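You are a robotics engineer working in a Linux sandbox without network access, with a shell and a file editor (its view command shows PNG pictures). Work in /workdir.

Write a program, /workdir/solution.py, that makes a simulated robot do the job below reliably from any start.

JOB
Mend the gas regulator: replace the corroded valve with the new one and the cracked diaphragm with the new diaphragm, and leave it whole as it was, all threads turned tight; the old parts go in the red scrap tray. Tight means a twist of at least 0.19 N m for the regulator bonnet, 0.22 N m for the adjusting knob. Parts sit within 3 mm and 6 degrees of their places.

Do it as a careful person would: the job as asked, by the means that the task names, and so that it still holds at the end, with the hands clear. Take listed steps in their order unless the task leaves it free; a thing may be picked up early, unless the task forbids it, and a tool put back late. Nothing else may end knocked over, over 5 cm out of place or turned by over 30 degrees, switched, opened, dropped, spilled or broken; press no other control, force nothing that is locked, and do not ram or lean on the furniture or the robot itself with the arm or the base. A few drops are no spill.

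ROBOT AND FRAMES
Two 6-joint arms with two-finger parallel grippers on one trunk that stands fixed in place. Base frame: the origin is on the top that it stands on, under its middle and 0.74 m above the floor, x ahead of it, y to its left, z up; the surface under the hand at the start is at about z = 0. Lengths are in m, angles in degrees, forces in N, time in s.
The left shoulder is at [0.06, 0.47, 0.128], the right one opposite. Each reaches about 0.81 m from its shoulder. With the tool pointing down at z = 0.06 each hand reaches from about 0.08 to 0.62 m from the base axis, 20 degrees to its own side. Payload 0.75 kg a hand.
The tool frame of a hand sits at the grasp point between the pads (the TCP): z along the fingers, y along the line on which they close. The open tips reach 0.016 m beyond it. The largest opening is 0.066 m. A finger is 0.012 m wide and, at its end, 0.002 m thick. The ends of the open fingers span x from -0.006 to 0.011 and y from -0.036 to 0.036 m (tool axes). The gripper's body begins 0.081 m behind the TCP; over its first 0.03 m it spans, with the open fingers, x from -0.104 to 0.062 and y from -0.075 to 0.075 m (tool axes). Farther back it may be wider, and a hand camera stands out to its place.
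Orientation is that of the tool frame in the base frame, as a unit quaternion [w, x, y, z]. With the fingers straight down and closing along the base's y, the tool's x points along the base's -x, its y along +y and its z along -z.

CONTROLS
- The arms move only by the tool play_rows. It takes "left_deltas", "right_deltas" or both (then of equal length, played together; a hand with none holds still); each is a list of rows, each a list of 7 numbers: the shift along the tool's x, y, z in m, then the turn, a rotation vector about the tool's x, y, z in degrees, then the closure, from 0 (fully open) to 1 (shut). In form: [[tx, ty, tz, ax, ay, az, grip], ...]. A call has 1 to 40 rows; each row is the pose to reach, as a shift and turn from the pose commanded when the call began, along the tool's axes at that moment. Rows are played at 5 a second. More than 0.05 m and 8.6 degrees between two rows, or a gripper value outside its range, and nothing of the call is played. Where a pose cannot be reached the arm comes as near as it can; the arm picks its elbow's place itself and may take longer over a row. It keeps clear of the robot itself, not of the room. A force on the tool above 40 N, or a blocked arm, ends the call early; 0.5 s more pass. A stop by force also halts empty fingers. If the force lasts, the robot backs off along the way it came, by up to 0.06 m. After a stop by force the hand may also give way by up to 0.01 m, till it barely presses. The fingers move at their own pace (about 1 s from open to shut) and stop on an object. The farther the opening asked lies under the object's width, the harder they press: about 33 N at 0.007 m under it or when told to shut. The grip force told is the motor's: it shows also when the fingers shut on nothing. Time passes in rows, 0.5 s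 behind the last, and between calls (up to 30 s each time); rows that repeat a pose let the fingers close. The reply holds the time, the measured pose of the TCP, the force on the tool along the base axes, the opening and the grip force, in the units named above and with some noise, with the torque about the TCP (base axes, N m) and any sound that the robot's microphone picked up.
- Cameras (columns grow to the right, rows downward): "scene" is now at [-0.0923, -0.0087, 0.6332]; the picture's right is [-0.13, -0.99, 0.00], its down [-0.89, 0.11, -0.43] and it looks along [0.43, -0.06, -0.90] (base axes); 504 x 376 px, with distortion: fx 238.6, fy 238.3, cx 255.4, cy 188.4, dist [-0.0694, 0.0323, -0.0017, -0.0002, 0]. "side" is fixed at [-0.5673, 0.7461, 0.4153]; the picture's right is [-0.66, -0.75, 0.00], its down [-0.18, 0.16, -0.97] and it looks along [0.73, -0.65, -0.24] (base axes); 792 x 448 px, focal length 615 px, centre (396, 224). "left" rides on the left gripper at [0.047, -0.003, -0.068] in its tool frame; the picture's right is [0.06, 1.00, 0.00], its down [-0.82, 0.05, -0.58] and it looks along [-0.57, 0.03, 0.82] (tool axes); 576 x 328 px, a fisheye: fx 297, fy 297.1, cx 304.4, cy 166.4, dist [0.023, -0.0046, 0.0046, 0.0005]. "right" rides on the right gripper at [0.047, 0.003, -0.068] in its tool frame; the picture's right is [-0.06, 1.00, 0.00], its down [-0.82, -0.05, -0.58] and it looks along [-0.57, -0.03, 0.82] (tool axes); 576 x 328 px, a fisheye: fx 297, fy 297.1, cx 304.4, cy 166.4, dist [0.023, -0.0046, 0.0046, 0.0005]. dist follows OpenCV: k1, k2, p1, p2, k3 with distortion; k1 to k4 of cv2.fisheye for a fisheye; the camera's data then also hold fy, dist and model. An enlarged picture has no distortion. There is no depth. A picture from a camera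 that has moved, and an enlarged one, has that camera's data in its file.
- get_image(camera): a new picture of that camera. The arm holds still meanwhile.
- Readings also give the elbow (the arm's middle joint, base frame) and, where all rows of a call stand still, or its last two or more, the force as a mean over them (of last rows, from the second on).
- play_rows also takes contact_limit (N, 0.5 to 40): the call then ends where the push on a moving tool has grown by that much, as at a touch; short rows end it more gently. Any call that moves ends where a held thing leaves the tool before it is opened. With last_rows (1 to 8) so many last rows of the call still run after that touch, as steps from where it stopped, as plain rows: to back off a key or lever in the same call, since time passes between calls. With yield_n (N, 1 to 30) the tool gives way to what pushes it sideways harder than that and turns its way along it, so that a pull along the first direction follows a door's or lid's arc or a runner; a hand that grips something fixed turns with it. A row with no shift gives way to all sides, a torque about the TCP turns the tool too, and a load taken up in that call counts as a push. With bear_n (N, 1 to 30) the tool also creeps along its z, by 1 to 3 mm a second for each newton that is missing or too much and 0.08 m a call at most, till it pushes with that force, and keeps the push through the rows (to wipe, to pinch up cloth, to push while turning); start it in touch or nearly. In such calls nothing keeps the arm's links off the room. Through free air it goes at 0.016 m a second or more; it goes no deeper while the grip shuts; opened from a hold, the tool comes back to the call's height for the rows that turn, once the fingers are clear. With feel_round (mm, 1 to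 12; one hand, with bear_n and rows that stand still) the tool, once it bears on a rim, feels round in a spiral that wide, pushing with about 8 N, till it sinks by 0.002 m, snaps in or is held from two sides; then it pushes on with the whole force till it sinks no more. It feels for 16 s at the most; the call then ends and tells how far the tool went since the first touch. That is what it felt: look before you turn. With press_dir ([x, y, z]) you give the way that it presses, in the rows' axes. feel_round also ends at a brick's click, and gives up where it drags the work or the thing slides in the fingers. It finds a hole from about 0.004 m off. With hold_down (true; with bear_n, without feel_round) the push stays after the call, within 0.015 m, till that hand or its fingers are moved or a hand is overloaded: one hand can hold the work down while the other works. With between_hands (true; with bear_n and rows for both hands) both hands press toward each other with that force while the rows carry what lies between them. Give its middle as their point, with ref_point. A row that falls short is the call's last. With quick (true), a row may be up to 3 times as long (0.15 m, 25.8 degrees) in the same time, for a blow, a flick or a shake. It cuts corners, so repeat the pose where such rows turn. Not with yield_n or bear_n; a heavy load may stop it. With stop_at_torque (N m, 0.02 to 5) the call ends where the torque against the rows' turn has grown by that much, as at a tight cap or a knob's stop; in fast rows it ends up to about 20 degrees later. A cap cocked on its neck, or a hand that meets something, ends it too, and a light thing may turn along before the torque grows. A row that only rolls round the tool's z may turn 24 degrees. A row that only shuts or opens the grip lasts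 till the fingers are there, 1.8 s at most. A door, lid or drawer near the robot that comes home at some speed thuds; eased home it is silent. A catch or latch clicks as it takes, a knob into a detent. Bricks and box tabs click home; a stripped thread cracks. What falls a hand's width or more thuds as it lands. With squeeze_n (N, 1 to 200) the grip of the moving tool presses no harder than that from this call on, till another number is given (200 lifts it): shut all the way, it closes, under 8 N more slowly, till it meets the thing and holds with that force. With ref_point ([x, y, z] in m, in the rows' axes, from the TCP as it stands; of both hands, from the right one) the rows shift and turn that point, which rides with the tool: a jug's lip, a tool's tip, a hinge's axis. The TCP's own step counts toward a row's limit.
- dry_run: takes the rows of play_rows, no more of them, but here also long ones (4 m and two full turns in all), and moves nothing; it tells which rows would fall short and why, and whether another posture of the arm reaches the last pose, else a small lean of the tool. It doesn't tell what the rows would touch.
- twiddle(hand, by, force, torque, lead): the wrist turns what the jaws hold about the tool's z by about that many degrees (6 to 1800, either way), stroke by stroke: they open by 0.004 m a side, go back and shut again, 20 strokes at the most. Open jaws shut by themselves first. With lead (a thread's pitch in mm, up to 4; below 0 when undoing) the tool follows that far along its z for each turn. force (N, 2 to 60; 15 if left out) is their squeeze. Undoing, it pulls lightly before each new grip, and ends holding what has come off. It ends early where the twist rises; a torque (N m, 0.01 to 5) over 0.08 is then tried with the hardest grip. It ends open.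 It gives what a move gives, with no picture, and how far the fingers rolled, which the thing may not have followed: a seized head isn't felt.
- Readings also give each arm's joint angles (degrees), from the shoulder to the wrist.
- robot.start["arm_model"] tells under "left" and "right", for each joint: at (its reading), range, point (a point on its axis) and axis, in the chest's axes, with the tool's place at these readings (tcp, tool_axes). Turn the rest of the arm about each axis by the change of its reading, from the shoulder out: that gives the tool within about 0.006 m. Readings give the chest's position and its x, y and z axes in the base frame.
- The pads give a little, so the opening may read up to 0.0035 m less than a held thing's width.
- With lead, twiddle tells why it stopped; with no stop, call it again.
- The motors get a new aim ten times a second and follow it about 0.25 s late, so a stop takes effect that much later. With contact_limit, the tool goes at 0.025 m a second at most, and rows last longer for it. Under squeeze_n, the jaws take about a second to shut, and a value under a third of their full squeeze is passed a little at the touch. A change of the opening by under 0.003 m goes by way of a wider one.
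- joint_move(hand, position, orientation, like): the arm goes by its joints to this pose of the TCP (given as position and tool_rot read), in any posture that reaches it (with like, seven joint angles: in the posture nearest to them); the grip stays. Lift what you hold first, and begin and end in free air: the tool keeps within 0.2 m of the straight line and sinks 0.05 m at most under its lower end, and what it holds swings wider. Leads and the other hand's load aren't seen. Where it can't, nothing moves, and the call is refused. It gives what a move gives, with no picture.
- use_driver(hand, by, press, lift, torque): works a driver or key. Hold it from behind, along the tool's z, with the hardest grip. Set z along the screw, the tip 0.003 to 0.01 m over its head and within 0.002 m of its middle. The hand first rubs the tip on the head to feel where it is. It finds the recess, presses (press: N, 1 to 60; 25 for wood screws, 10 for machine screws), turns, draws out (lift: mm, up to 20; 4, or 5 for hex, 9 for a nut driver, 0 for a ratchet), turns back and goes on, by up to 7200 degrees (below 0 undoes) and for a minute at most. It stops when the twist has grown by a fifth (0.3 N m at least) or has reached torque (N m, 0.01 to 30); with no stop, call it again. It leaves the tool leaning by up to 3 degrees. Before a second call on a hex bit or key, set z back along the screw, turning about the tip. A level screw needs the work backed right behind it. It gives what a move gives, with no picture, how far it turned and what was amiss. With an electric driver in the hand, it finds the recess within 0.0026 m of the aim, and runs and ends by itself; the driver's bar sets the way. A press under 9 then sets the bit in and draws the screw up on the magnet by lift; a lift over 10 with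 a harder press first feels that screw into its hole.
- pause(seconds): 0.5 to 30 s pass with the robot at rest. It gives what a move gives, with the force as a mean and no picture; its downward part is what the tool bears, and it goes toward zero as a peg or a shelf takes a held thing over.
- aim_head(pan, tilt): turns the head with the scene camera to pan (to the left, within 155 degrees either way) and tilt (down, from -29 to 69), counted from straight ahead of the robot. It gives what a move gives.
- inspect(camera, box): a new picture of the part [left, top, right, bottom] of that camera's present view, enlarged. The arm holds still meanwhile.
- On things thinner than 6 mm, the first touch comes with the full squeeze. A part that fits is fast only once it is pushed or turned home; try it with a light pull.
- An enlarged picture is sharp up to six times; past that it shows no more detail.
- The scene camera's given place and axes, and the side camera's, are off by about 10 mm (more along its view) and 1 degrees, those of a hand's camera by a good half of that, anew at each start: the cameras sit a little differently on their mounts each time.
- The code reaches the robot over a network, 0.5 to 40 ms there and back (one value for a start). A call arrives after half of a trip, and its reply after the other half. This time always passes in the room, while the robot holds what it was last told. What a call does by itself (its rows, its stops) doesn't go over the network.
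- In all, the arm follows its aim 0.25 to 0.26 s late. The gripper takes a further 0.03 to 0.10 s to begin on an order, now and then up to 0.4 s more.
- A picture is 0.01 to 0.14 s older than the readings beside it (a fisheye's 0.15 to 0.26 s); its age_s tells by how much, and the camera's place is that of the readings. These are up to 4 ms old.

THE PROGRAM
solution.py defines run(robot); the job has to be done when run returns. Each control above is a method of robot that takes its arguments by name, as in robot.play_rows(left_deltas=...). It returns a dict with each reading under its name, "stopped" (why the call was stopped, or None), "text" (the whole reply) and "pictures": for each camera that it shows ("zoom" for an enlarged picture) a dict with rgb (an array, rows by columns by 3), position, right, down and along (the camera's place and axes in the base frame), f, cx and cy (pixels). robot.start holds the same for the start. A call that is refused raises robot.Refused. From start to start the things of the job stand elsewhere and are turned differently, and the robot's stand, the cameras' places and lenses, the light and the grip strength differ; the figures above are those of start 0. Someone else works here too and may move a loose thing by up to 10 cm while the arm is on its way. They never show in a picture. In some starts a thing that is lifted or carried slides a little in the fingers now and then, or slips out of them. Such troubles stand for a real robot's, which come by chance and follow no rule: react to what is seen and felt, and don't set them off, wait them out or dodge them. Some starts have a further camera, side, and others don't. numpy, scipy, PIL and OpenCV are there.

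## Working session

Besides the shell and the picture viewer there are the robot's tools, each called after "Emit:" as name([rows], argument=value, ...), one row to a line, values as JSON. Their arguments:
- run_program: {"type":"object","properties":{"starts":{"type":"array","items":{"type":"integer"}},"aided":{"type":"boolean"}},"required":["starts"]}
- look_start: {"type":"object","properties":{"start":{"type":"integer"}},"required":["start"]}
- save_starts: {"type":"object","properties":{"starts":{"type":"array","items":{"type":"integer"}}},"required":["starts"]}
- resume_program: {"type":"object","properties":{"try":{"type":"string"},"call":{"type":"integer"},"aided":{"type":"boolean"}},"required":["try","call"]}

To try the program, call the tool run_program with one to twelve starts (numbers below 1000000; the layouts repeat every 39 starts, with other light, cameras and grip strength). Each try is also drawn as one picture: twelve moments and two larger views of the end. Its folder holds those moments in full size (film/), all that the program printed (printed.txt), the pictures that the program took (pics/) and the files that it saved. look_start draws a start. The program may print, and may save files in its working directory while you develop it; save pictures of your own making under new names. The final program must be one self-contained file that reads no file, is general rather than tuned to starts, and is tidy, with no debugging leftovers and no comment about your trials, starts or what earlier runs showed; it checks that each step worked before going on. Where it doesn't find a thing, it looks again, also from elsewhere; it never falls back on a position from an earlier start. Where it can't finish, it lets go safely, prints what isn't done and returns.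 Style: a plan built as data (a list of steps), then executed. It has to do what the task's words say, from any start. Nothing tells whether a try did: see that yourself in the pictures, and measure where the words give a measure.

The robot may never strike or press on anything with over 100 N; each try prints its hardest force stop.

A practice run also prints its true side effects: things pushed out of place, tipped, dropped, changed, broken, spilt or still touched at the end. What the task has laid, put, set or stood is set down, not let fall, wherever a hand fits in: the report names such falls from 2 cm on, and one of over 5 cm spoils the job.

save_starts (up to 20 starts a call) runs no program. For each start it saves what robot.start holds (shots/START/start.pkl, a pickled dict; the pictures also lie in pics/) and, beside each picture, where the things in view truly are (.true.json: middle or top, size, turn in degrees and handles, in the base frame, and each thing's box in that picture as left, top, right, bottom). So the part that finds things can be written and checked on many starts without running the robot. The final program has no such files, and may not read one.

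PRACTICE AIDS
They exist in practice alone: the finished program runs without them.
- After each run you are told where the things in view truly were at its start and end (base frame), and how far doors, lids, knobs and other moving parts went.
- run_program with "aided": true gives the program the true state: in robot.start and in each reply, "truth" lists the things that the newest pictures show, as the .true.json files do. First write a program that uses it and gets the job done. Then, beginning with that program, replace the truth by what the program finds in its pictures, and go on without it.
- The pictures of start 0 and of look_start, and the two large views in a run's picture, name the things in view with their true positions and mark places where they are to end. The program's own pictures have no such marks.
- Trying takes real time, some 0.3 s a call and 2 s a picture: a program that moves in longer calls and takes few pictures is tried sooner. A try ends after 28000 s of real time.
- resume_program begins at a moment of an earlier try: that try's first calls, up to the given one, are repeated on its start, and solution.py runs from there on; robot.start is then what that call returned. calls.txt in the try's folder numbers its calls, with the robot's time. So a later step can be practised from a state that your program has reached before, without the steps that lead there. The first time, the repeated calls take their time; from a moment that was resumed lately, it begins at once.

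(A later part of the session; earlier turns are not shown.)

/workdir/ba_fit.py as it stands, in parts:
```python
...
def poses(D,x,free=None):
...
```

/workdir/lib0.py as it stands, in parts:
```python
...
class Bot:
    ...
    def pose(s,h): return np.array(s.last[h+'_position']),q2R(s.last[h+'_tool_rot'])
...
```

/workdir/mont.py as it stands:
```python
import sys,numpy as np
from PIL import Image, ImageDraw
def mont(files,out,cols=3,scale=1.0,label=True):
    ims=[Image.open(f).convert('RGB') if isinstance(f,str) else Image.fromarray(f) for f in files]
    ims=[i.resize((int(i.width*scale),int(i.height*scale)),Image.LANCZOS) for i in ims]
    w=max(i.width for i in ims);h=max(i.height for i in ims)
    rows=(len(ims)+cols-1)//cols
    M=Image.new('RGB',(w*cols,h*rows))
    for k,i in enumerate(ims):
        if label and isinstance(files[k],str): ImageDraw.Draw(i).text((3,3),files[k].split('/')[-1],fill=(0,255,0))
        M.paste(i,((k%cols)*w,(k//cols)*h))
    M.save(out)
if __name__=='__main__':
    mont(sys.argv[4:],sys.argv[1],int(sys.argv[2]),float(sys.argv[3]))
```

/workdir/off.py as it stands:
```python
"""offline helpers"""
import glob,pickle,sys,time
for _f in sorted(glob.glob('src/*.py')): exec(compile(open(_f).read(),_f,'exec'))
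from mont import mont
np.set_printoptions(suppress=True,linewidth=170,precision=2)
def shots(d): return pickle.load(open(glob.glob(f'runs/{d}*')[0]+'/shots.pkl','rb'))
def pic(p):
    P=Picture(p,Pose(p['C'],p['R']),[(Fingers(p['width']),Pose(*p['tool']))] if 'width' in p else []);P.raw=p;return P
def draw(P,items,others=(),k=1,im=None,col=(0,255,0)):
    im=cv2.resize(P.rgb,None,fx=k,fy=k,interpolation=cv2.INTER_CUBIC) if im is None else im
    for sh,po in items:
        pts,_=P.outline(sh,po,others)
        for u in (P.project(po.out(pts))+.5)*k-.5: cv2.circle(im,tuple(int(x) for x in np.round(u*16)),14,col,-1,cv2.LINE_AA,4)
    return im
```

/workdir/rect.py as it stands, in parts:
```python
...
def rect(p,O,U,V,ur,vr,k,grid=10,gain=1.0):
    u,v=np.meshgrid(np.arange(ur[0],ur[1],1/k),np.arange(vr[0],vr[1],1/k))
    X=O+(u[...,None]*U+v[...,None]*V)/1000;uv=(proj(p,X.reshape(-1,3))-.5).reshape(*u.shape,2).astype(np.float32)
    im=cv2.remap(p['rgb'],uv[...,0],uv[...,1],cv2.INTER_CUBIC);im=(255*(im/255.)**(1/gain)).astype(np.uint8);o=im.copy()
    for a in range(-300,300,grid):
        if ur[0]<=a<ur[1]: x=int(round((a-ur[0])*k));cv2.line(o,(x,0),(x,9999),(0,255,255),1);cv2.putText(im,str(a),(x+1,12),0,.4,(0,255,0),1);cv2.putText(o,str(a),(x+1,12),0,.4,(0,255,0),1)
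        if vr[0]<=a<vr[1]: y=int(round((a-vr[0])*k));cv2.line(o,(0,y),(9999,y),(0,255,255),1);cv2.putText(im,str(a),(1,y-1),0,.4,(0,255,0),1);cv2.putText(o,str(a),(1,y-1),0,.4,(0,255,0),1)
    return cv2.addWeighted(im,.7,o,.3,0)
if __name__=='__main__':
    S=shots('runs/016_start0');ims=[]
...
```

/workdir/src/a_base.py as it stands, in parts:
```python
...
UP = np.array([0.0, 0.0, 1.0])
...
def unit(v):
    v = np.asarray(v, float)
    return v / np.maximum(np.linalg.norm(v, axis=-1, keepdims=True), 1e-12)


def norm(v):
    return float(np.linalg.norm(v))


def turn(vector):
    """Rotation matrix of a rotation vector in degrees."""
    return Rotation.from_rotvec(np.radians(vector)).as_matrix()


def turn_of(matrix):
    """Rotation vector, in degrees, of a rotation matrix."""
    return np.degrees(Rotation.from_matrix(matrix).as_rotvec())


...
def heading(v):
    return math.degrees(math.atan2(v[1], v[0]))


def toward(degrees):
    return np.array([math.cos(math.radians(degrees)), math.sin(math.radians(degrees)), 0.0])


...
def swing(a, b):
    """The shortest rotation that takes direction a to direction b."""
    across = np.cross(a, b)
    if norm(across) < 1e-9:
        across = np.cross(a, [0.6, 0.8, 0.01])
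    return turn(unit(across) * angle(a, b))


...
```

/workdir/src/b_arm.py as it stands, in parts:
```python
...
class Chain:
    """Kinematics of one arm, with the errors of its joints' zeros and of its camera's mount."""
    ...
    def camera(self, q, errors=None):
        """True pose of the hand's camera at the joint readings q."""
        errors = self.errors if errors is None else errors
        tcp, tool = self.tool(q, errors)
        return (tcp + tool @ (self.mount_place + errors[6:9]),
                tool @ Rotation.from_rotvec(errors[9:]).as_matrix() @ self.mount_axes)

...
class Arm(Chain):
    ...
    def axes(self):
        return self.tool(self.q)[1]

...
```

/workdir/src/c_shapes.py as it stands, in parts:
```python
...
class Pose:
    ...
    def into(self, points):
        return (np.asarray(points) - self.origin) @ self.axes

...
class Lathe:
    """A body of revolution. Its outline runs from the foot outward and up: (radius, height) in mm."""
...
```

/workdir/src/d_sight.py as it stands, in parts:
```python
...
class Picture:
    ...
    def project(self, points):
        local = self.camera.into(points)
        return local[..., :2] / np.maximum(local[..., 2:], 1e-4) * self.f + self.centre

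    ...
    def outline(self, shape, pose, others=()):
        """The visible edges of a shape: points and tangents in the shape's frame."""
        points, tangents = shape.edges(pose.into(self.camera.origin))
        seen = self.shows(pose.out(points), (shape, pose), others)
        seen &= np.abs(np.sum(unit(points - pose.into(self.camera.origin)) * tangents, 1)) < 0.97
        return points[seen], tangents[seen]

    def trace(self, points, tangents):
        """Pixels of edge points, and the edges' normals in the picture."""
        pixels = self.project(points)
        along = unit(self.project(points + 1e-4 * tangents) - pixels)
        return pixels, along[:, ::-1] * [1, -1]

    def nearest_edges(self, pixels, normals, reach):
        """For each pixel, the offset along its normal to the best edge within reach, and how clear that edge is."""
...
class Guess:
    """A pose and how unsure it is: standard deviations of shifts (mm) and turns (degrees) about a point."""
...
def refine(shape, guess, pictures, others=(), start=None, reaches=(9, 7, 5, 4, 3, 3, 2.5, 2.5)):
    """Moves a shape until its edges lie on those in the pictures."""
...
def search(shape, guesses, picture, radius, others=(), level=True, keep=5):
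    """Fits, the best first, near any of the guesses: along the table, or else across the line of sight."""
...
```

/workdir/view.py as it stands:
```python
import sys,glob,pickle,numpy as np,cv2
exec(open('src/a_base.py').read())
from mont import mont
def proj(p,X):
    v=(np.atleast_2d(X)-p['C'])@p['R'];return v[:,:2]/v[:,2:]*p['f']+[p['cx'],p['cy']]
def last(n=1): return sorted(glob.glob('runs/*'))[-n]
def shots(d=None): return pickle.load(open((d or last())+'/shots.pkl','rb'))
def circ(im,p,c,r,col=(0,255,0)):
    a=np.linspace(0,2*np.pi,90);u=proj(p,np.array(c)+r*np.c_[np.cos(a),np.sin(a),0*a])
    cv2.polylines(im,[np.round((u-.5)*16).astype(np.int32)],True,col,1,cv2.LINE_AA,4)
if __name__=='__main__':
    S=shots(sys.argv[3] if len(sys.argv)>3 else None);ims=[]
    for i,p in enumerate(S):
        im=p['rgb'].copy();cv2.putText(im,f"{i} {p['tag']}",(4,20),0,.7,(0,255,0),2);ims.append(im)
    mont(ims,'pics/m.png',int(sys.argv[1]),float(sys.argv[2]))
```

View /workdir/pics/m.png

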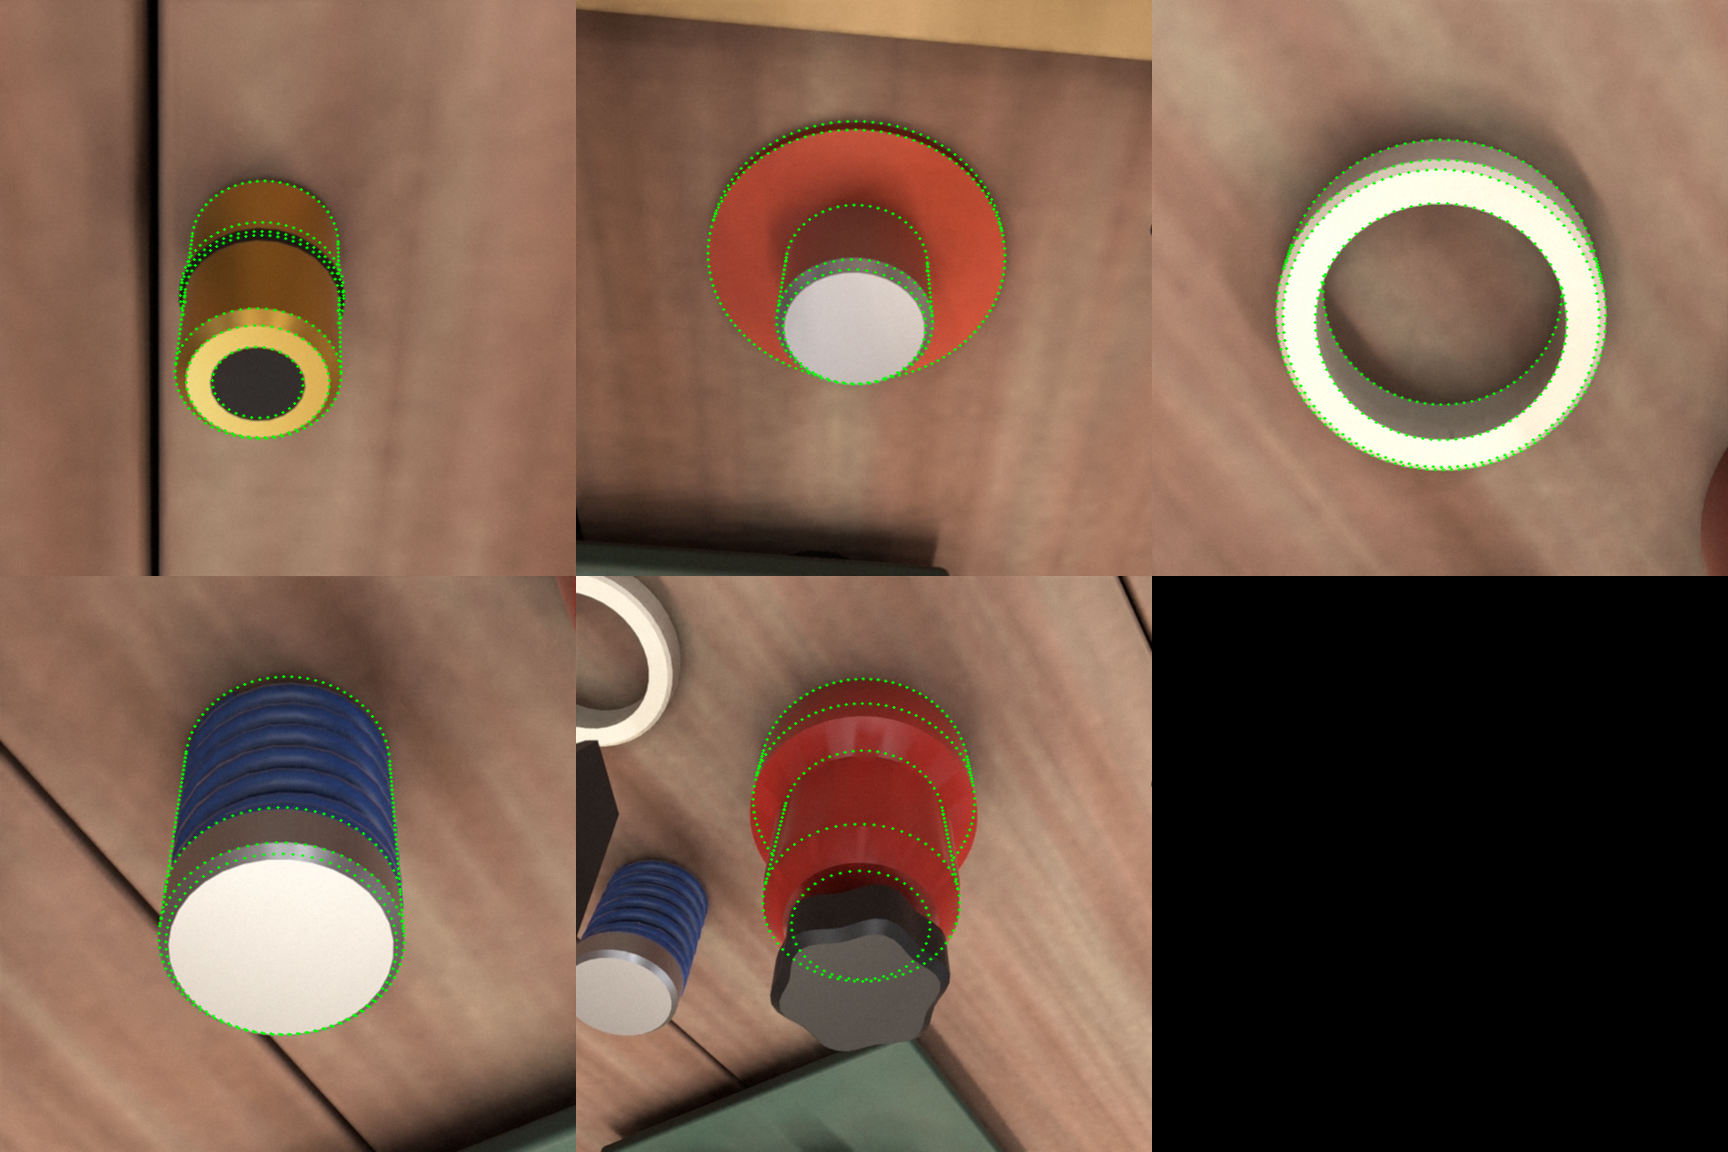

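```bash
cd /workdir; cat > t2.py <<'EOF'
from off import *
S=shots('016')
for i,p in enumerate(S):
    c=Chain(p['hand']);C,R=c.camera(p['q']);d=R.T@(np.array(p['position'])-C)*1000
    print(i,p['tag'],d,turn_of(R.T@np.c_[p['right'],p['down'],p['along']]),p.get('age_s'),end=' | ' if i%2==0 else '\n')
print([k for k in S[20]])
EOF
python3 t2.py; python3 -c "
from off import *
S=shots('008')+shots('009')+shots('012');ims=[]
for i,p in enumerate(S):
    im=p['rgb'].copy();cv2.putText(im,f'{i} '+p['tag'],(4,20),0,.7,(0,255,0),2);ims.append(im)
mont(ims,'pics/m.png',6,.45)"
```

```text
0 grip90 [0.64 1.16 0.02] [0.04 0.03 0.26] 0.207 | 1 fing90 [0.74 1.16 0.02] [0.04 0.03 0.26] 0.203
2 grip0 [ 0.85  1.76 -0.08] [-0.01 -0.    0.41] 0.214 | 3 fing0 [ 0.85  1.76 -0.08] [-0.01 -0.    0.41] 0.201
4 grip180 [ 1.45  2.55 -0.18] [-0.09  0.05  0.55] 0.2 | 5 fing180 [ 1.46  2.65 -0.18] [-0.09  0.05  0.55] 0.22
6 grip90 [ 1.97  3.14 -0.48] [-0.13  0.08  0.68] 0.206 | 7 fing90 [ 1.97  3.14 -0.48] [-0.13  0.08  0.68] 0.203
8 grip45 [ 2.07  3.34 -0.48] [-0.15  0.1   0.72] 0.204 | 9 fing45 [ 2.07  3.34 -0.48] [-0.15  0.1   0.72] 0.211
10 own0.066 [ 0.06 -1.28 -0.88] [-0.06  0.09  0.03] 0.211 | 11 own0.066 [ 0.06 -1.28 -0.88] [-0.06  0.09  0.03] 0.198
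12 own0.045 [-0.21 -1.06 -0.88] [-0.04  0.08  0.07] 0.18 | 13 own0.045 [-0.21 -1.06 -0.88] [-0.04  0.08  0.07] 0.2
14 own0.022 [-0.13 -1.17 -0.78] [0.01 0.07 0.  ] 0.202 | 15 own0.022 [-0.13 -1.17 -0.78] [ 0.    0.07 -0.  ] 0.189
16 own0.0 [-0.14 -1.06 -0.89] [0.01 0.05 0.05] 0.181 | 17 own0.0 [-0.14 -1.06 -0.89] [0.01 0.05 0.05] 0.188
18 bonnet [-0.06 -1.3   0.15] [-0.02  0.06  0.  ] 0.192 | 19 bonnet [ 1.06 -0.8   0.58] [-0.02 -0.07 -0.09] 0.212
20 bonnet [-0.58 -1.53 -0.06] [0.03 0.09 0.03] 0.207 | 21 bonnet [ 0.56 -1.12  0.67] [-0.01  0.03 -0.03] 0.202
22 spring [-0.22 -1.4   0.01] [-0.05  0.05  0.02] 0.189 | 23 spring [ 1.17 -0.61  0.46] [ 0.   -0.05 -0.01] 0.209
24 spring [-0.77 -1.31 -0.09] [0.01 0.1  0.08] 0.184 | 25 spring [ 0.65 -1.11  0.76] [-0.03 -0.01 -0.01] 0.202
26 ring [-0.02 -1.53  0.31] [-0.01  0.   -0.01] 0.182 | 27 ring [ 1.23 -1.07  0.6 ] [-0.07 -0.1  -0.02] 0.183
28 ring [-0.56 -1.15  0.22] [-0.02  0.06  0.08] 0.196 | 29 ring [ 0.29 -1.4   0.7 ] [-0.02 -0.01 -0.07] 0.193
30 dia [ 0.07 -1.55 -0.13] [ 0.01  0.07 -0.03] 0.213 | 31 dia [ 1.22 -1.03  0.4 ] [-0.06 -0.06 -0.05] 0.199
32 dia [-0.66 -1.44 -0.14] [0.05 0.11 0.01] 0.203 | 33 dia [ 0.64 -1.44  0.77] [-0.04 -0.03 -0.06] 0.199
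34 body [-0.03 -1.64 -0.16] [-0.03  0.02 -0.04] 0.195 | 35 body [ 1.03 -0.74  0.97] [-0.02 -0.   -0.07] 0.205
36 body [-0.89 -1.45  0.25] [ 0.06 -0.    0.07] 0.201 | 37 nvalve [ 0.16  0.46 -0.39] [0.1  0.02 0.04] 0.207
38 nvalve [ 0.46  0.3  -0.29] [0.02 0.06 0.03] 0.203 | 39 nvalve [ 0.51  0.11 -0.4 ] [ 0.06 -0.02  0.05] 0.209
40 ndia [ 0.6   0.16 -0.47] [0.14 0.04 0.06] 0.214 | 41 ndia [ 0.13  0.39 -0.15] [0.02 0.04 0.05] 0.211
42 ndia [ 0.22 -0.17 -0.47] [ 0.07 -0.03  0.02] 0.217 | ['position', 'right', 'down', 'along', 'f', 'cx', 'cy', 'age_s', 'rgb', 'q', 'hand', 'C', 'R', 'tag', 'tool', 'width', 'truth']
```

View /workdir/pics/m.png

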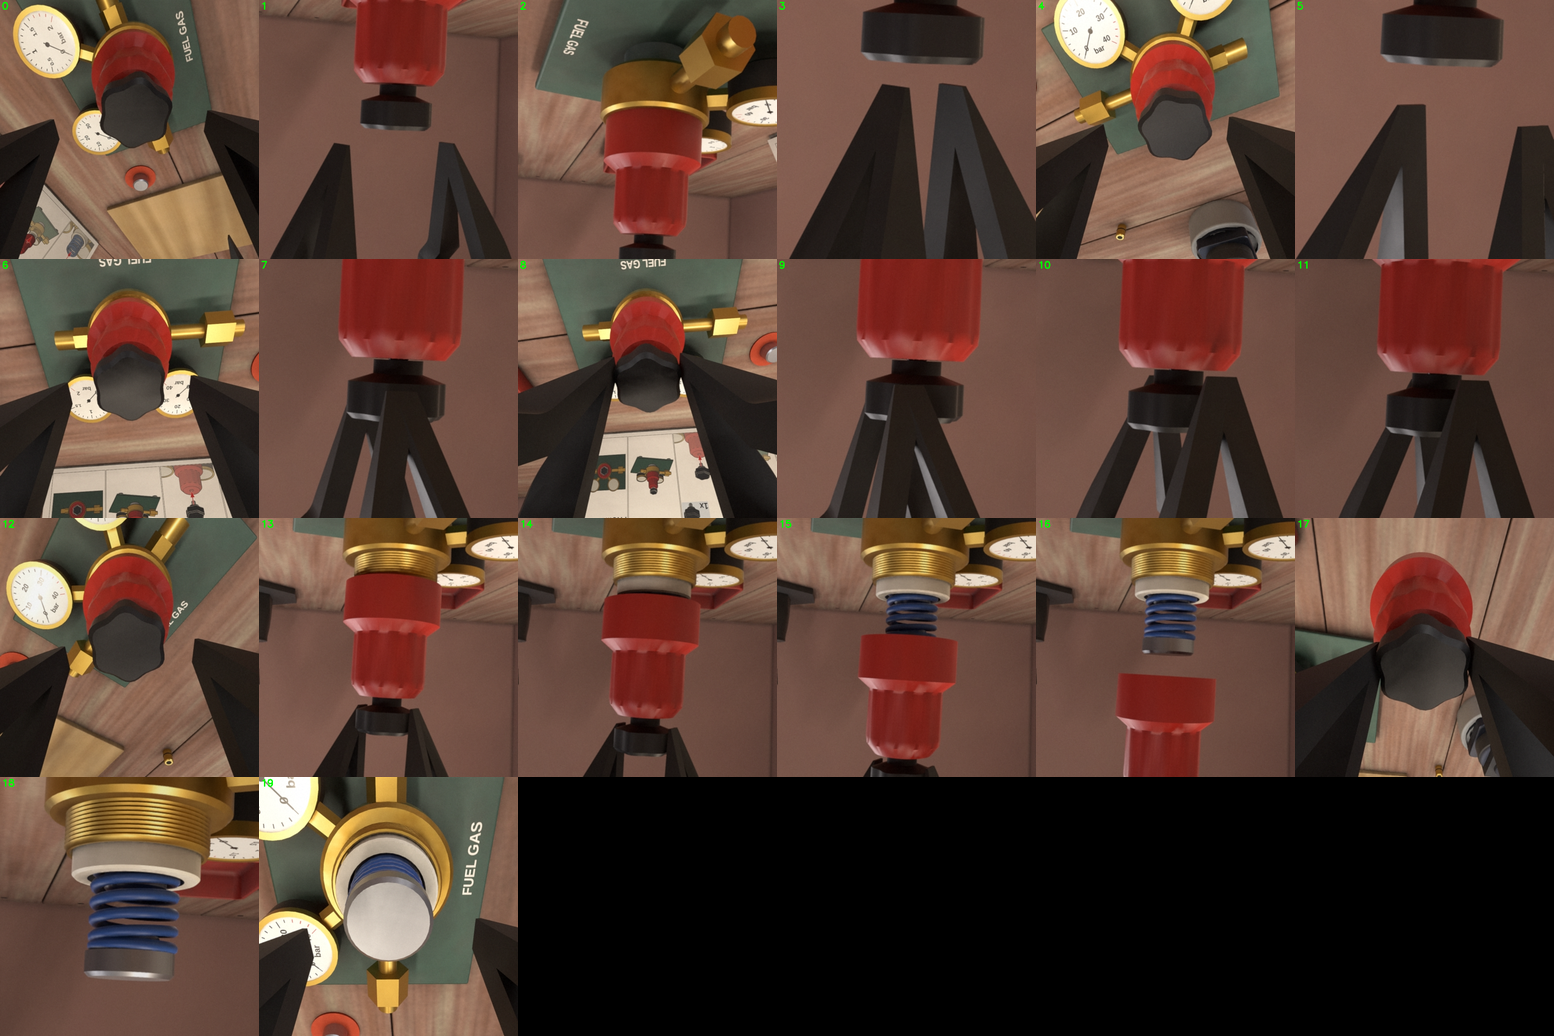

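```bash
cd /workdir; cat > t3.py <<'EOF'
from off import *
S={d:[pic(p) for p in shots(d)] for d in ('009','012','013','014','016')}
def vertex_fit(outline,dull,data,fixed,spacing=1.0,its=6,others=lambda i:(),extra=None):
    o=np.array(outline,float);poses=[]
    sh=Lathe(o,dull,spacing)
    for P,org,ax,doubt in data:
        po=Pose(org,swing(UP,ax));g=Guess(po,po.out([0,0,sh.height/2]),doubt)
        F=search(sh,[g],P,0.012,level=doubt[2]<3);poses.append(replace(g,pose=F[0].pose,about=F[0].pose.out([0,0,sh.height/2])))
    for it in range(its):
        sh=Lathe(o,dull,spacing);A=[[] for _ in o];sc=[]
        for n,(P,*_) in enumerate(data):
            f=refine(sh,poses[n],[P],others(n),reaches=(5,4,3,3));poses[n].pose=po=f.pose;poses[n].about=po.out([0,0,sh.height/2]);sc.append(f.score)
            pts,tg=P.outline(sh,po,others(n));rz=np.c_[np.hypot(pts[:,0],pts[:,1]),pts[:,2]]*1000
            px,nr=P.trace(po.out(pts),tg@po.axes.T);off,cl=P.nearest_edges(px,nr,5 if it<3 else 3)
            dr=((P.project(po.out(pts+1e-3*unit(pts*[1,1,0])))-px)*nr).sum(1);dz=((P.project(po.out(pts+1e-3*UP))-px)*nr).sum(1)
            for k in range(len(o)):
                m=np.linalg.norm(rz-o[k],axis=1)<1e-3;A[k].append(np.c_[dr,dz,off,cl][m])
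        info=[]
        for k in range(len(o)):
            a=np.vstack(A[k])
            if len(a)<10: info.append('');continue
            w=np.sqrt(a[:,3])/(1+(a[:,2]/2)**2);pr=np.array([1e3 if (k,c) in fixed else 3 for c in (0,1)])
            d=np.linalg.lstsq(np.vstack([a[:,:2]*w[:,None],np.diag(pr)]),np.r_[a[:,2]*w,0,0],rcond=None)[0];o[k]+=d
            info.append('n%d q%.2f'%(len(a),np.mean(a[:,3]*np.exp(-(a[:,2]/1.5)**2))))
    for k in range(len(o)): print('   ',o[k],info[k])
    print('  scores',np.array(sc));print('  ',[(np.round(g.pose.origin*1000,1).tolist(),round(g.pose.tilt,1)) for g in poses])
    return sh,[g.pose for g in poses]
R=(9,9,2,1,1,1);H=(9,9,9,4,4,4);C=np.array([.2375,-.0255,0])
def side(P,ztop_above_tip,h):
    return P,P0(P,ztop_above_tip,h),UP,H
if __name__=='__main__':
  ims=[]
  def go(name,outline,dull,data,fixed,show=(0,),**k):
    print(name);sh,po=vertex_fit(outline,dull,data,fixed,**k)
    for i in show: ims.append(draw(data[i][0],[(sh,po[i])]))
  s=S['016'];L=C+[.001,0,0]
  go('valve',[(0,0),(6.3,0),(7,.7),(7,8.5),(7.3,9.2),(7,10),(7,21),(6,22),(3.8,22),(0,22)],(4,),[(s[i],(.057,.146,0),UP,R) for i in (37,38,39)]+[(S['014'][2],L+[0,0,.099],UP,H)],{(6,0),(7,1),(8,1),(2,0),(3,0),(5,0)},(0,3),spacing=.6)
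  go('dia',[(0,14),(7.5,14),(7.5,0),(23,0),(23,3),(11,3),(11,18),(10,19),(0,19)],(),[(s[i],(.3,.129,0),UP,R) for i in (40,41,42)]+[(s[i],(.34,-.17,0),UP,R) for i in (30,31,32,33)]+[(S['013'][10],L+[0,0,.105],UP,H)],{(4,0),(3,1),(7,1)},(0,7))
  go('ring',[(17.5,0),(22,0),(23,1),(23,11),(22,12),(17.5,12)],(),[(s[i],(.17,-.27,0),UP,R) for i in (27,28,29)]+[(S['013'][6],L+[0,0,.108],UP,H)],{(3,0),(4,1),(5,1),(0,1)},(0,3))
  go('spring',[(0,0),(14,0),(16,2.5),(16,38),(16,45.5),(14.6,47),(0,47)],(),[(s[i],(.21,-.2,0),UP,R) for i in (22,23,25)]+[(S['013'][2],L+[0,0,.106],UP,H),(S['012'][-2],L+[0,0,.069],UP,H)],{(4,0),(5,1),(3,0)},(0,3))
  mont(ims,'pics/m.png',4,.85)
EOF
python3 t3.py
```

```text
valve
    [0. 0.] 
    [ 6.02 -0.21] n26 q0.92
    [7.  0.7] n131 q0.66
    [7.   8.84] n73 q0.87
    [7.3 9.2] 
    [7.   9.85] n146 q0.32
    [ 7.   20.89] n231 q0.67
    [ 6.02 22.  ] n242 q0.79
    [ 3.94 22.  ] n158 q0.66
    [ 0. 22.] 
  scores [0.61 0.65 0.63 0.58]
   [([54.4, 143.6, -0.6], 0.2), ([54.4, 143.8, -0.3], 0.1), ([54.2, 143.5, -0.5], 0.2), ([237.9, -25.4, 95.1], 2.6)]
dia
    [ 0. 14.] 
    [ 7.5 14. ] 
    [7.5 0. ] 
    [22.89  0.  ] n365 q0.61
    [23.    2.71] n1032 q0.74
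    [11.2   2.73] n240 q0.37
    [11.21 17.57] n492 q0.64
    [ 9.84 19.  ] n478 q0.79
    [ 0. 19.] 
  scores [0.67 0.74 0.68 0.57 0.64 0.56 0.7  0.47]
   [([298.3, 128.4, 0.1], 0.4), ([297.7, 128.6, -0.1], 0.2), ([298.1, 128.4, 0.3], 0.3), ([339.3, -170.3, -0.7], 0.4), ([339.2, -170.7, -0.6], 0.1), ([339.5, -170.5, -0.3], 0.3), ([339.0, -170.8, -0.8], 0.1), ([236.0, -27.7, 100.7], 0.5)]
ring
    [17.43  0.  ] n232 q0.83
    [21.74 -0.05] n55 q0.39
    [22.96  0.96] n167 q0.82
    [23.   10.96] n489 q0.88
    [21.99 12.  ] n531 q0.63
    [17.39 12.  ] n420 q0.87
  scores [0.79 0.81 0.84 0.58]
   [([169.3, -272.6, -0.3], 0.1), ([168.6, -273.7, 3.1], 0.6), ([169.4, -272.3, -0.3], 0.1), ([236.1, -26.0, 103.6], 0.8)]
spring
    [0. 0.] 
    [13.92 -0.  ] n72 q0.66
    [15.84  2.21] n171 q0.37
    [16.   37.96] n169 q0.61
    [16.   45.43] n382 q0.62
    [14.52 47.  ] n387 q0.85
    [ 0. 47.] 
  scores [0.65 0.63 0.7  0.44 0.4 ]
   [([209.5, -202.2, -0.3], 0.7), ([210.9, -202.6, -1.3], 0.7), ([209.8, -202.6, -0.2], 0.3), ([238.0, -28.3, 101.7], 0.4), ([238.1, -24.6, 68.1], 0.2)]
```

View /workdir/pics/m.png

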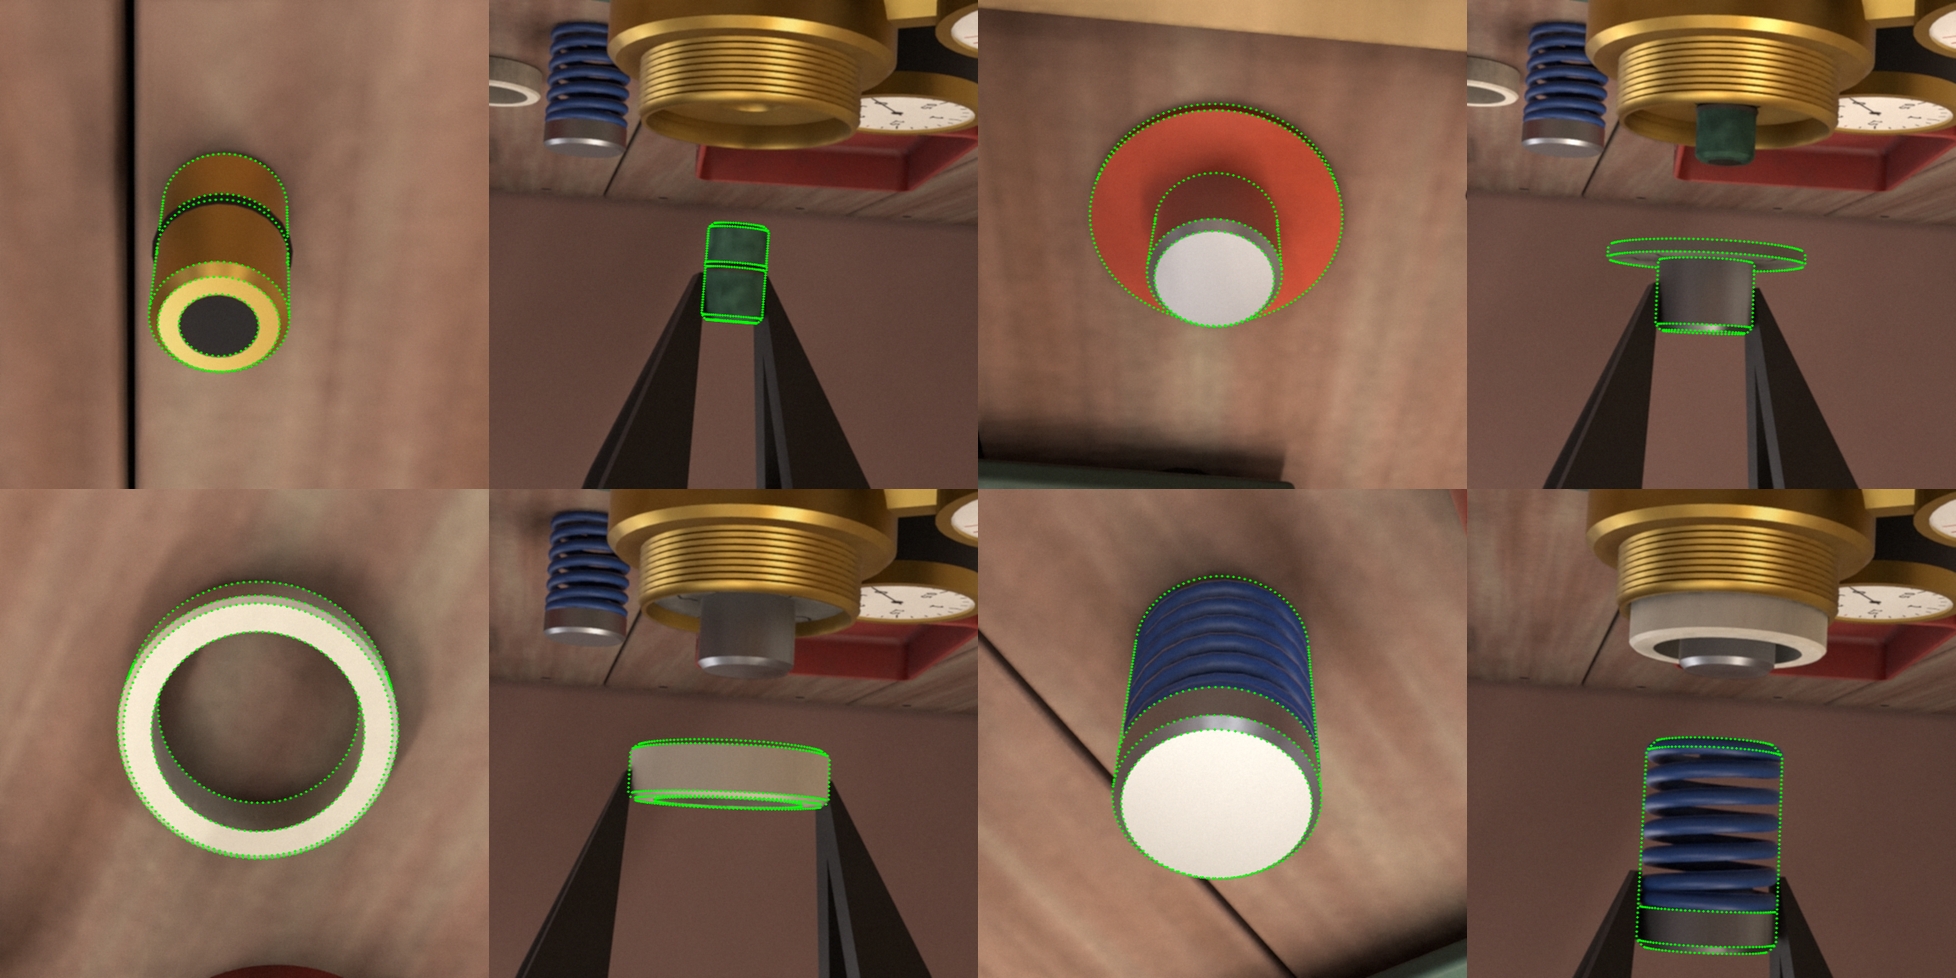

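```bash
cd /workdir; cat > t4.py <<'EOF'
from rect import *
A=shots('runs/008_start0');B=shots('runs/009_start0');C=shots('runs/012_start0');D=shots('runs/013_start0');E=shots('runs/016_start0');print(len(A),len(B),len(C))
O=np.array([.238,-.0255,0]);ims=[]
for p,zr in ((A[2],(0,130)),(C[1],(50,180)),(D[13],(0,130))):
    d=unit((p['C']-O)*[1,1,0]);print(p['C']);ims.append(rect(p,O,np.cross(UP,d),UP,(-45,45),zr,6.5,10,1.3))
mont(ims,'pics/m.png',3,1)
ims=[]
for p,z in ((E[35],.046),(E[34],.046),(E[35],.016)):
    ims.append(rect(p,O+z*UP,toward(-93),toward(-3),(-110,110),(-80,110),3,20,1.0))
mont(ims,'pics/m2.png',3,1)
EOF
python3 t4.py
```

```text
6 6 8
[0.16148424 0.2134239  0.14156094]
[0.18871595 0.22130712 0.12791277]
[0.18855363 0.22115041 0.12798185]
```

View /workdir/pics/m.png

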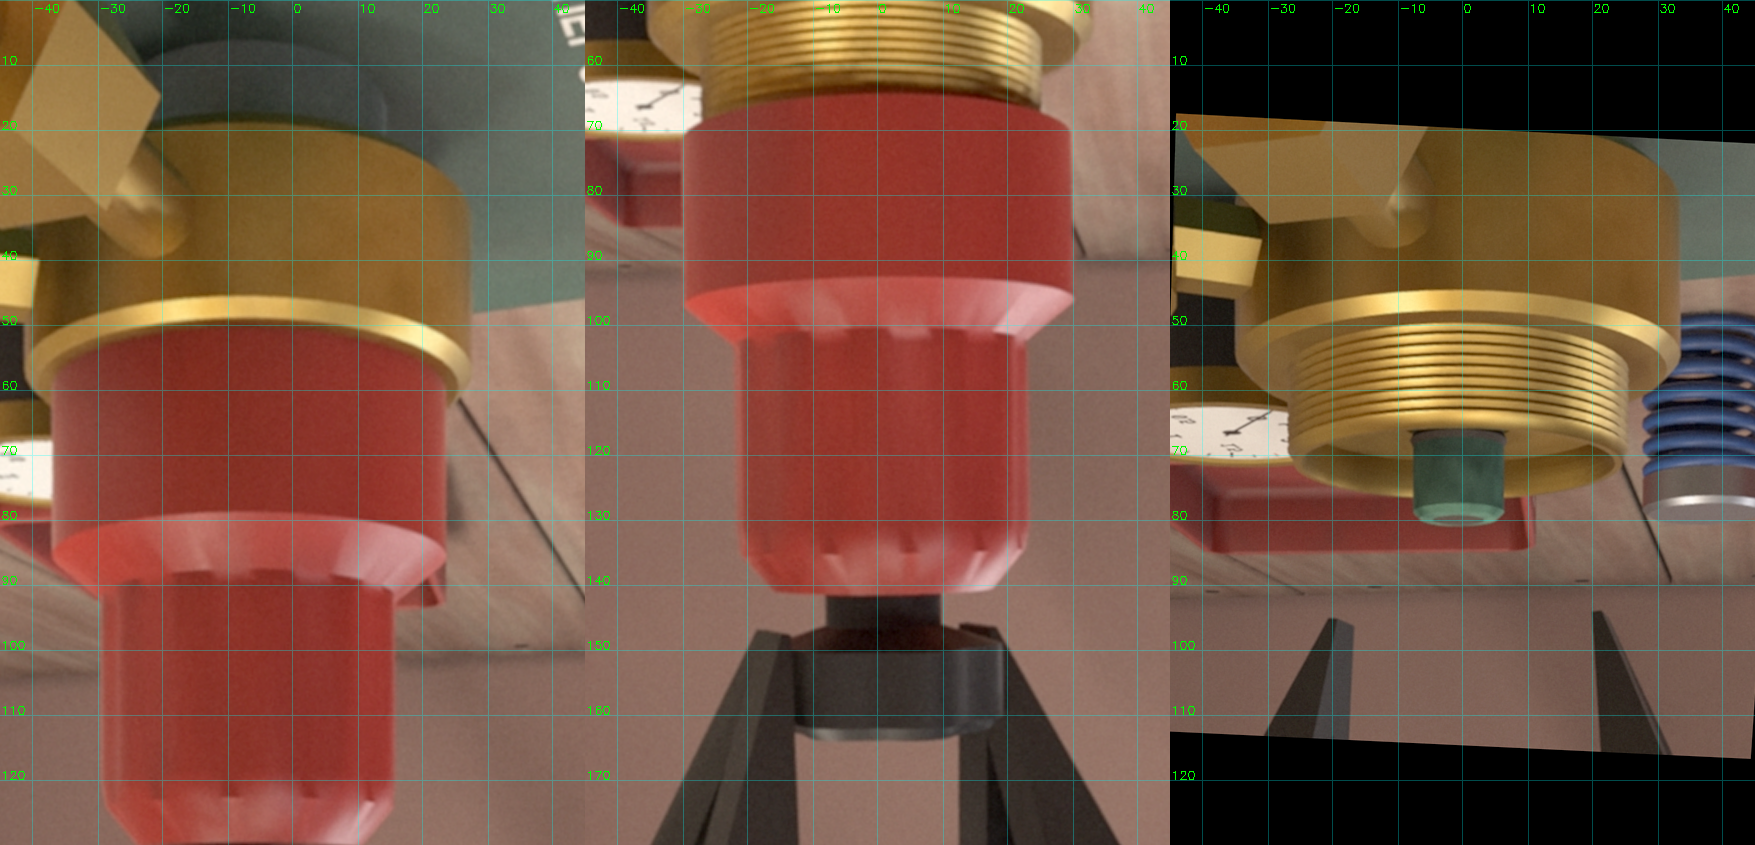

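View /workdir/pics/m2.png

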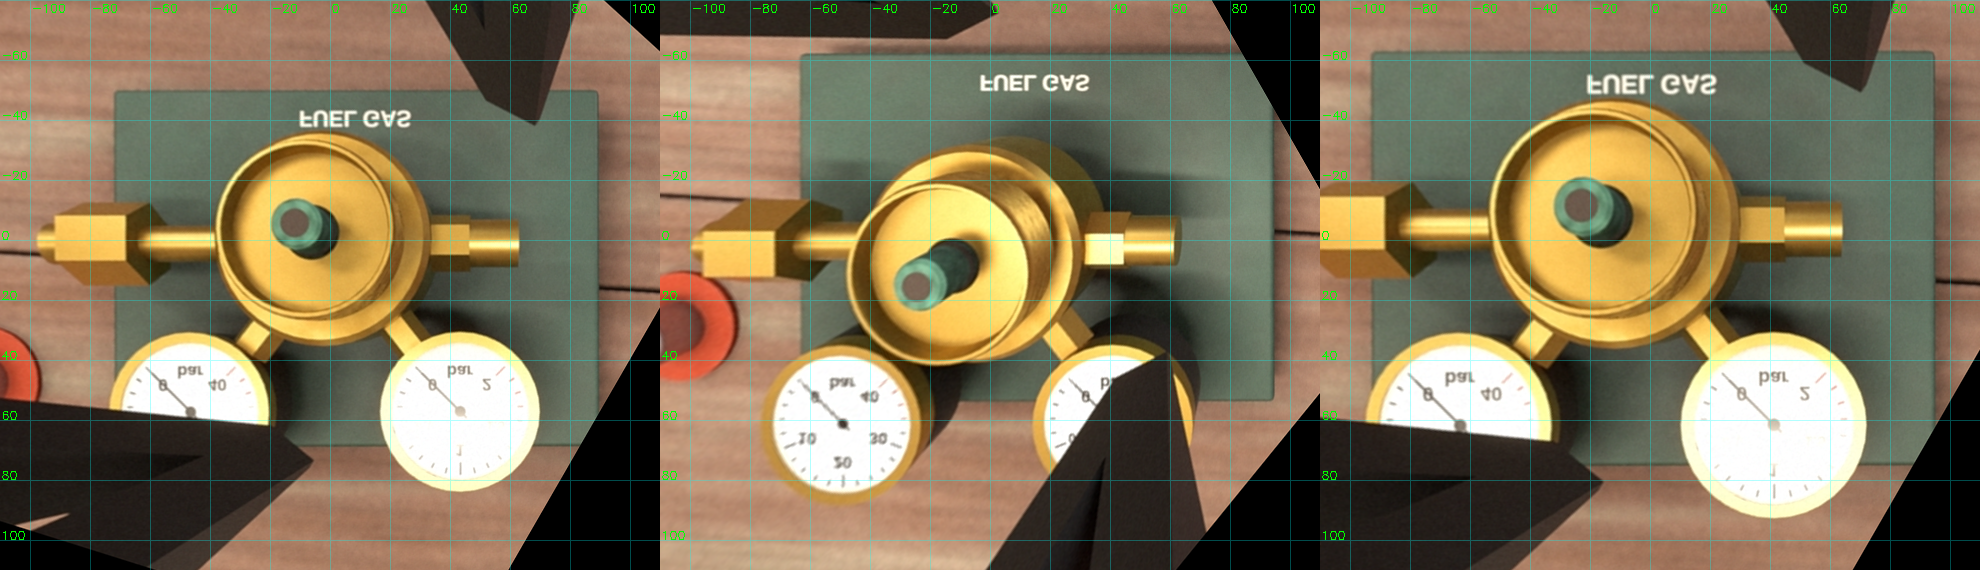

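```bash
cd /workdir; cat > t5.py <<'EOF'
from t3 import *
ims=[]
def go(name,outline,dull,data,fixed,show=(0,),**k):
    print(name);sh,po=vertex_fit(outline,dull,data,fixed,**k)
    for i in show: ims.append(draw(data[i][0],[(sh,po[i])]))
    return sh,po
s=S['016'];L=C+[.001,0,0]
go('bonnet',[(0,0),(30,0),(30,25.5),(22,31),(22,63),(16,69),(9,69),(9,74.5),(17.3,77.5),(17.3,88.5),(15.5,90.5),(0,90.5)],(),[(s[i],(.13,-.2,0),UP,R) for i in (18,19,20,21)]+[(S['012'][i],L+[0,0,z],UP,H) for i,z in ((1,.072),(2,.082),(3,.104))]+[(S['012'][0],C+[0,0,.063],UP,H)],{(1,0),(1,1)},(0,5),spacing=1.5)
Hb=(9,9,4,1,1,1)
sh,po=go('body',[(0,30),(34,30),(34,56),(32,58),(26.5,58),(26.5,70.5),(25,72),(24,72),(24,66),(7.7,66),(7.7,58),(0,58)],(),[(s[i],C,UP,Hb) for i in (34,35,36)]+[(S['013'][i],C,UP,Hb) for i in (12,13,10)]+[(S['014'][i],C,UP,Hb) for i in (1,2)],{(8,1),(9,1)},(3,6,4),spacing=1.5)
Rb=turn([0,0,-93]);B=Pose(np.mean([p.origin for p in po[:4]],0),Rb)
G=[(0,36),(25,36),(25,56),(22,56),(0,56)]
for sx in (1,-1):
    g,gp=go('gauge',G,(),[(s[i],B.out([sx*.042,.054,0]),UP,Hb) for i in ((35,36) if sx>0 else (34,36))]+[(S['013'][i],B.out([sx*.042,.054,0]),UP,Hb) for i in ((12,) if sx>0 else ())],{(2,0),(2,1)},(1,) if sx>0 else ())
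    f=refine(g,Guess(gp[0],gp[0].out([0,0,.056]),(9,9,9,.1,.1,.1)),[s[34],s[35],s[36]]);print('multi',B.into(f.pose.out([0,0,.056]))*1000,f.score,[B.into(p.out([0,0,.056]))*1000 for p in gp])
for z in (10,12,14):
  for w in (134,135,136):
    pl=Box((-95,-65,0),(95,-65+w,z),3);f=refine(pl,Guess(B,B.origin,(9,9,.01,.01,.01,2)),[s[34],s[35],s[36]],[(sh,B)]);print(z,w,B.into(f.pose.origin)*1000,heading(f.pose.axes[:,0]),f.score)
mont(ims,'pics/m.png',3,1)
EOF
python3 t5.py
```

```text
bonnet
    [0. 0.] 
    [30.  0.] n332 q0.74
    [29.93 25.12] n597 q0.81
    [22.31 31.29] n272 q0.38
    [22.01 63.19] n439 q0.29
    [16.6  69.33] n205 q0.63
    [ 8.88 69.78] n23 q0.71
    [ 8.89 74.69] n47 q0.27
    [17.33 77.53] n224 q0.36
    [17.44 88.57] n381 q0.22
    [15.66 90.53] n380 q0.27
    [ 0.  90.5] 
  scores [0.4  0.4  0.46 0.44 0.55 0.51 0.53 0.39]
   [([130.7, -201.4, -0.0], 0.5), ([130.4, -201.7, -0.2], 0.6), ([131.3, -201.4, 0.2], 0.6), ([130.7, -201.8, -0.1], 0.0), ([238.7, -27.7, 71.6], 1.1), ([238.7, -27.4, 82.9], 1.0), ([239.0, -29.2, 105.8], 1.3), ([238.7, -25.4, 63.5], 0.7)]
body
    [ 0. 30.] 
    [33.92 32.41] n232 q0.41
    [34.03 55.95] n748 q0.72
    [32.02 58.09] n731 q0.78
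    [26.2  57.97] n382 q0.70
    [26.21 70.03] n503 q0.52
    [25.2  72.07] n780 q0.61
    [24.11 72.05] n750 q0.60
    [23.46 66.  ] n439 q0.63
    [ 8.18 66.  ] n218 q0.55
    [ 7.9  58.09] n83 q0.09
    [ 0. 58.] 
  scores [0.63 0.63 0.59 0.67 0.53 0.55 0.69 0.59]
   [([239.0, -25.2, -0.3], 0.4), ([238.6, -25.5, 0.0], 0.6), ([239.6, -25.0, 0.2], 0.3), ([238.7, -25.8, -0.2], 0.1), ([239.0, -26.4, -0.5], 0.0), ([239.0, -26.1, -0.4], 0.0), ([238.8, -25.5, -0.2], 0.2), ([239.3, -25.7, -0.6], 0.1)]
gauge
    [ 0. 36.] 
    [25.   35.79] n103 q0.29
    [25. 56.] n348 q0.84
    [21.53 55.53] n297 q0.79
    [ 0. 56.] 
  scores [0.76 0.68 0.58]
   [([291.9, -71.7, 0.5], 1.1), ([288.1, -71.3, 1.0], 0.5), ([290.5, -74.2, 0.4], 2.2)]
multi [43.75 54.44 55.03] 0.5001054046791742 [array([44.16, 54.5 , 56.54]), array([43.15, 51.93, 57.11]), array([43.86, 53.96, 56.49])]
gauge
    [ 0. 36.] 
    [24.48 35.01] n139 q0.20
    [25. 56.] n314 q0.73
    [21.66 55.62] n272 q0.92
    [ 0. 56.] 
  scores [0.72 0.62]
   [([294.8, 13.1, -0.5], 0.1), ([294.7, 14.1, -0.2], 0.1)]
multi [-42.11  54.6   54.73] 0.49629469197413806 [array([-41.32,  53.87,  55.56]), array([-42.42,  53.67,  55.92])]
10 134 [-0.05  0.28 -0.  ] -92.99647689959397 0.21371172539205133
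10 135 [-0.16  0.28 -0.  ] -92.97443436819505 0.21020479038724102
10 136 [-0.15  0.28 -0.  ] -92.97351364206952 0.2114706068324359
12 134 [-0.65 -0.6   0.  ] -92.9894986052173 0.27425643636515273
12 135 [-0.65 -0.6   0.  ] -92.99550721892514 0.2771674965110732
12 136 [-0.65 -0.59  0.  ] -92.98996111555981 0.2817764814757283
14 134 [-0.28  0.71  0.  ] -92.94604372536891 0.3644171209761112
14 135 [-0.28  0.69  0.  ] -92.92490308465074 0.3616705801666457
14 136 [-0.29  0.69  0.  ] -92.92763465261866 0.356787858560197
```

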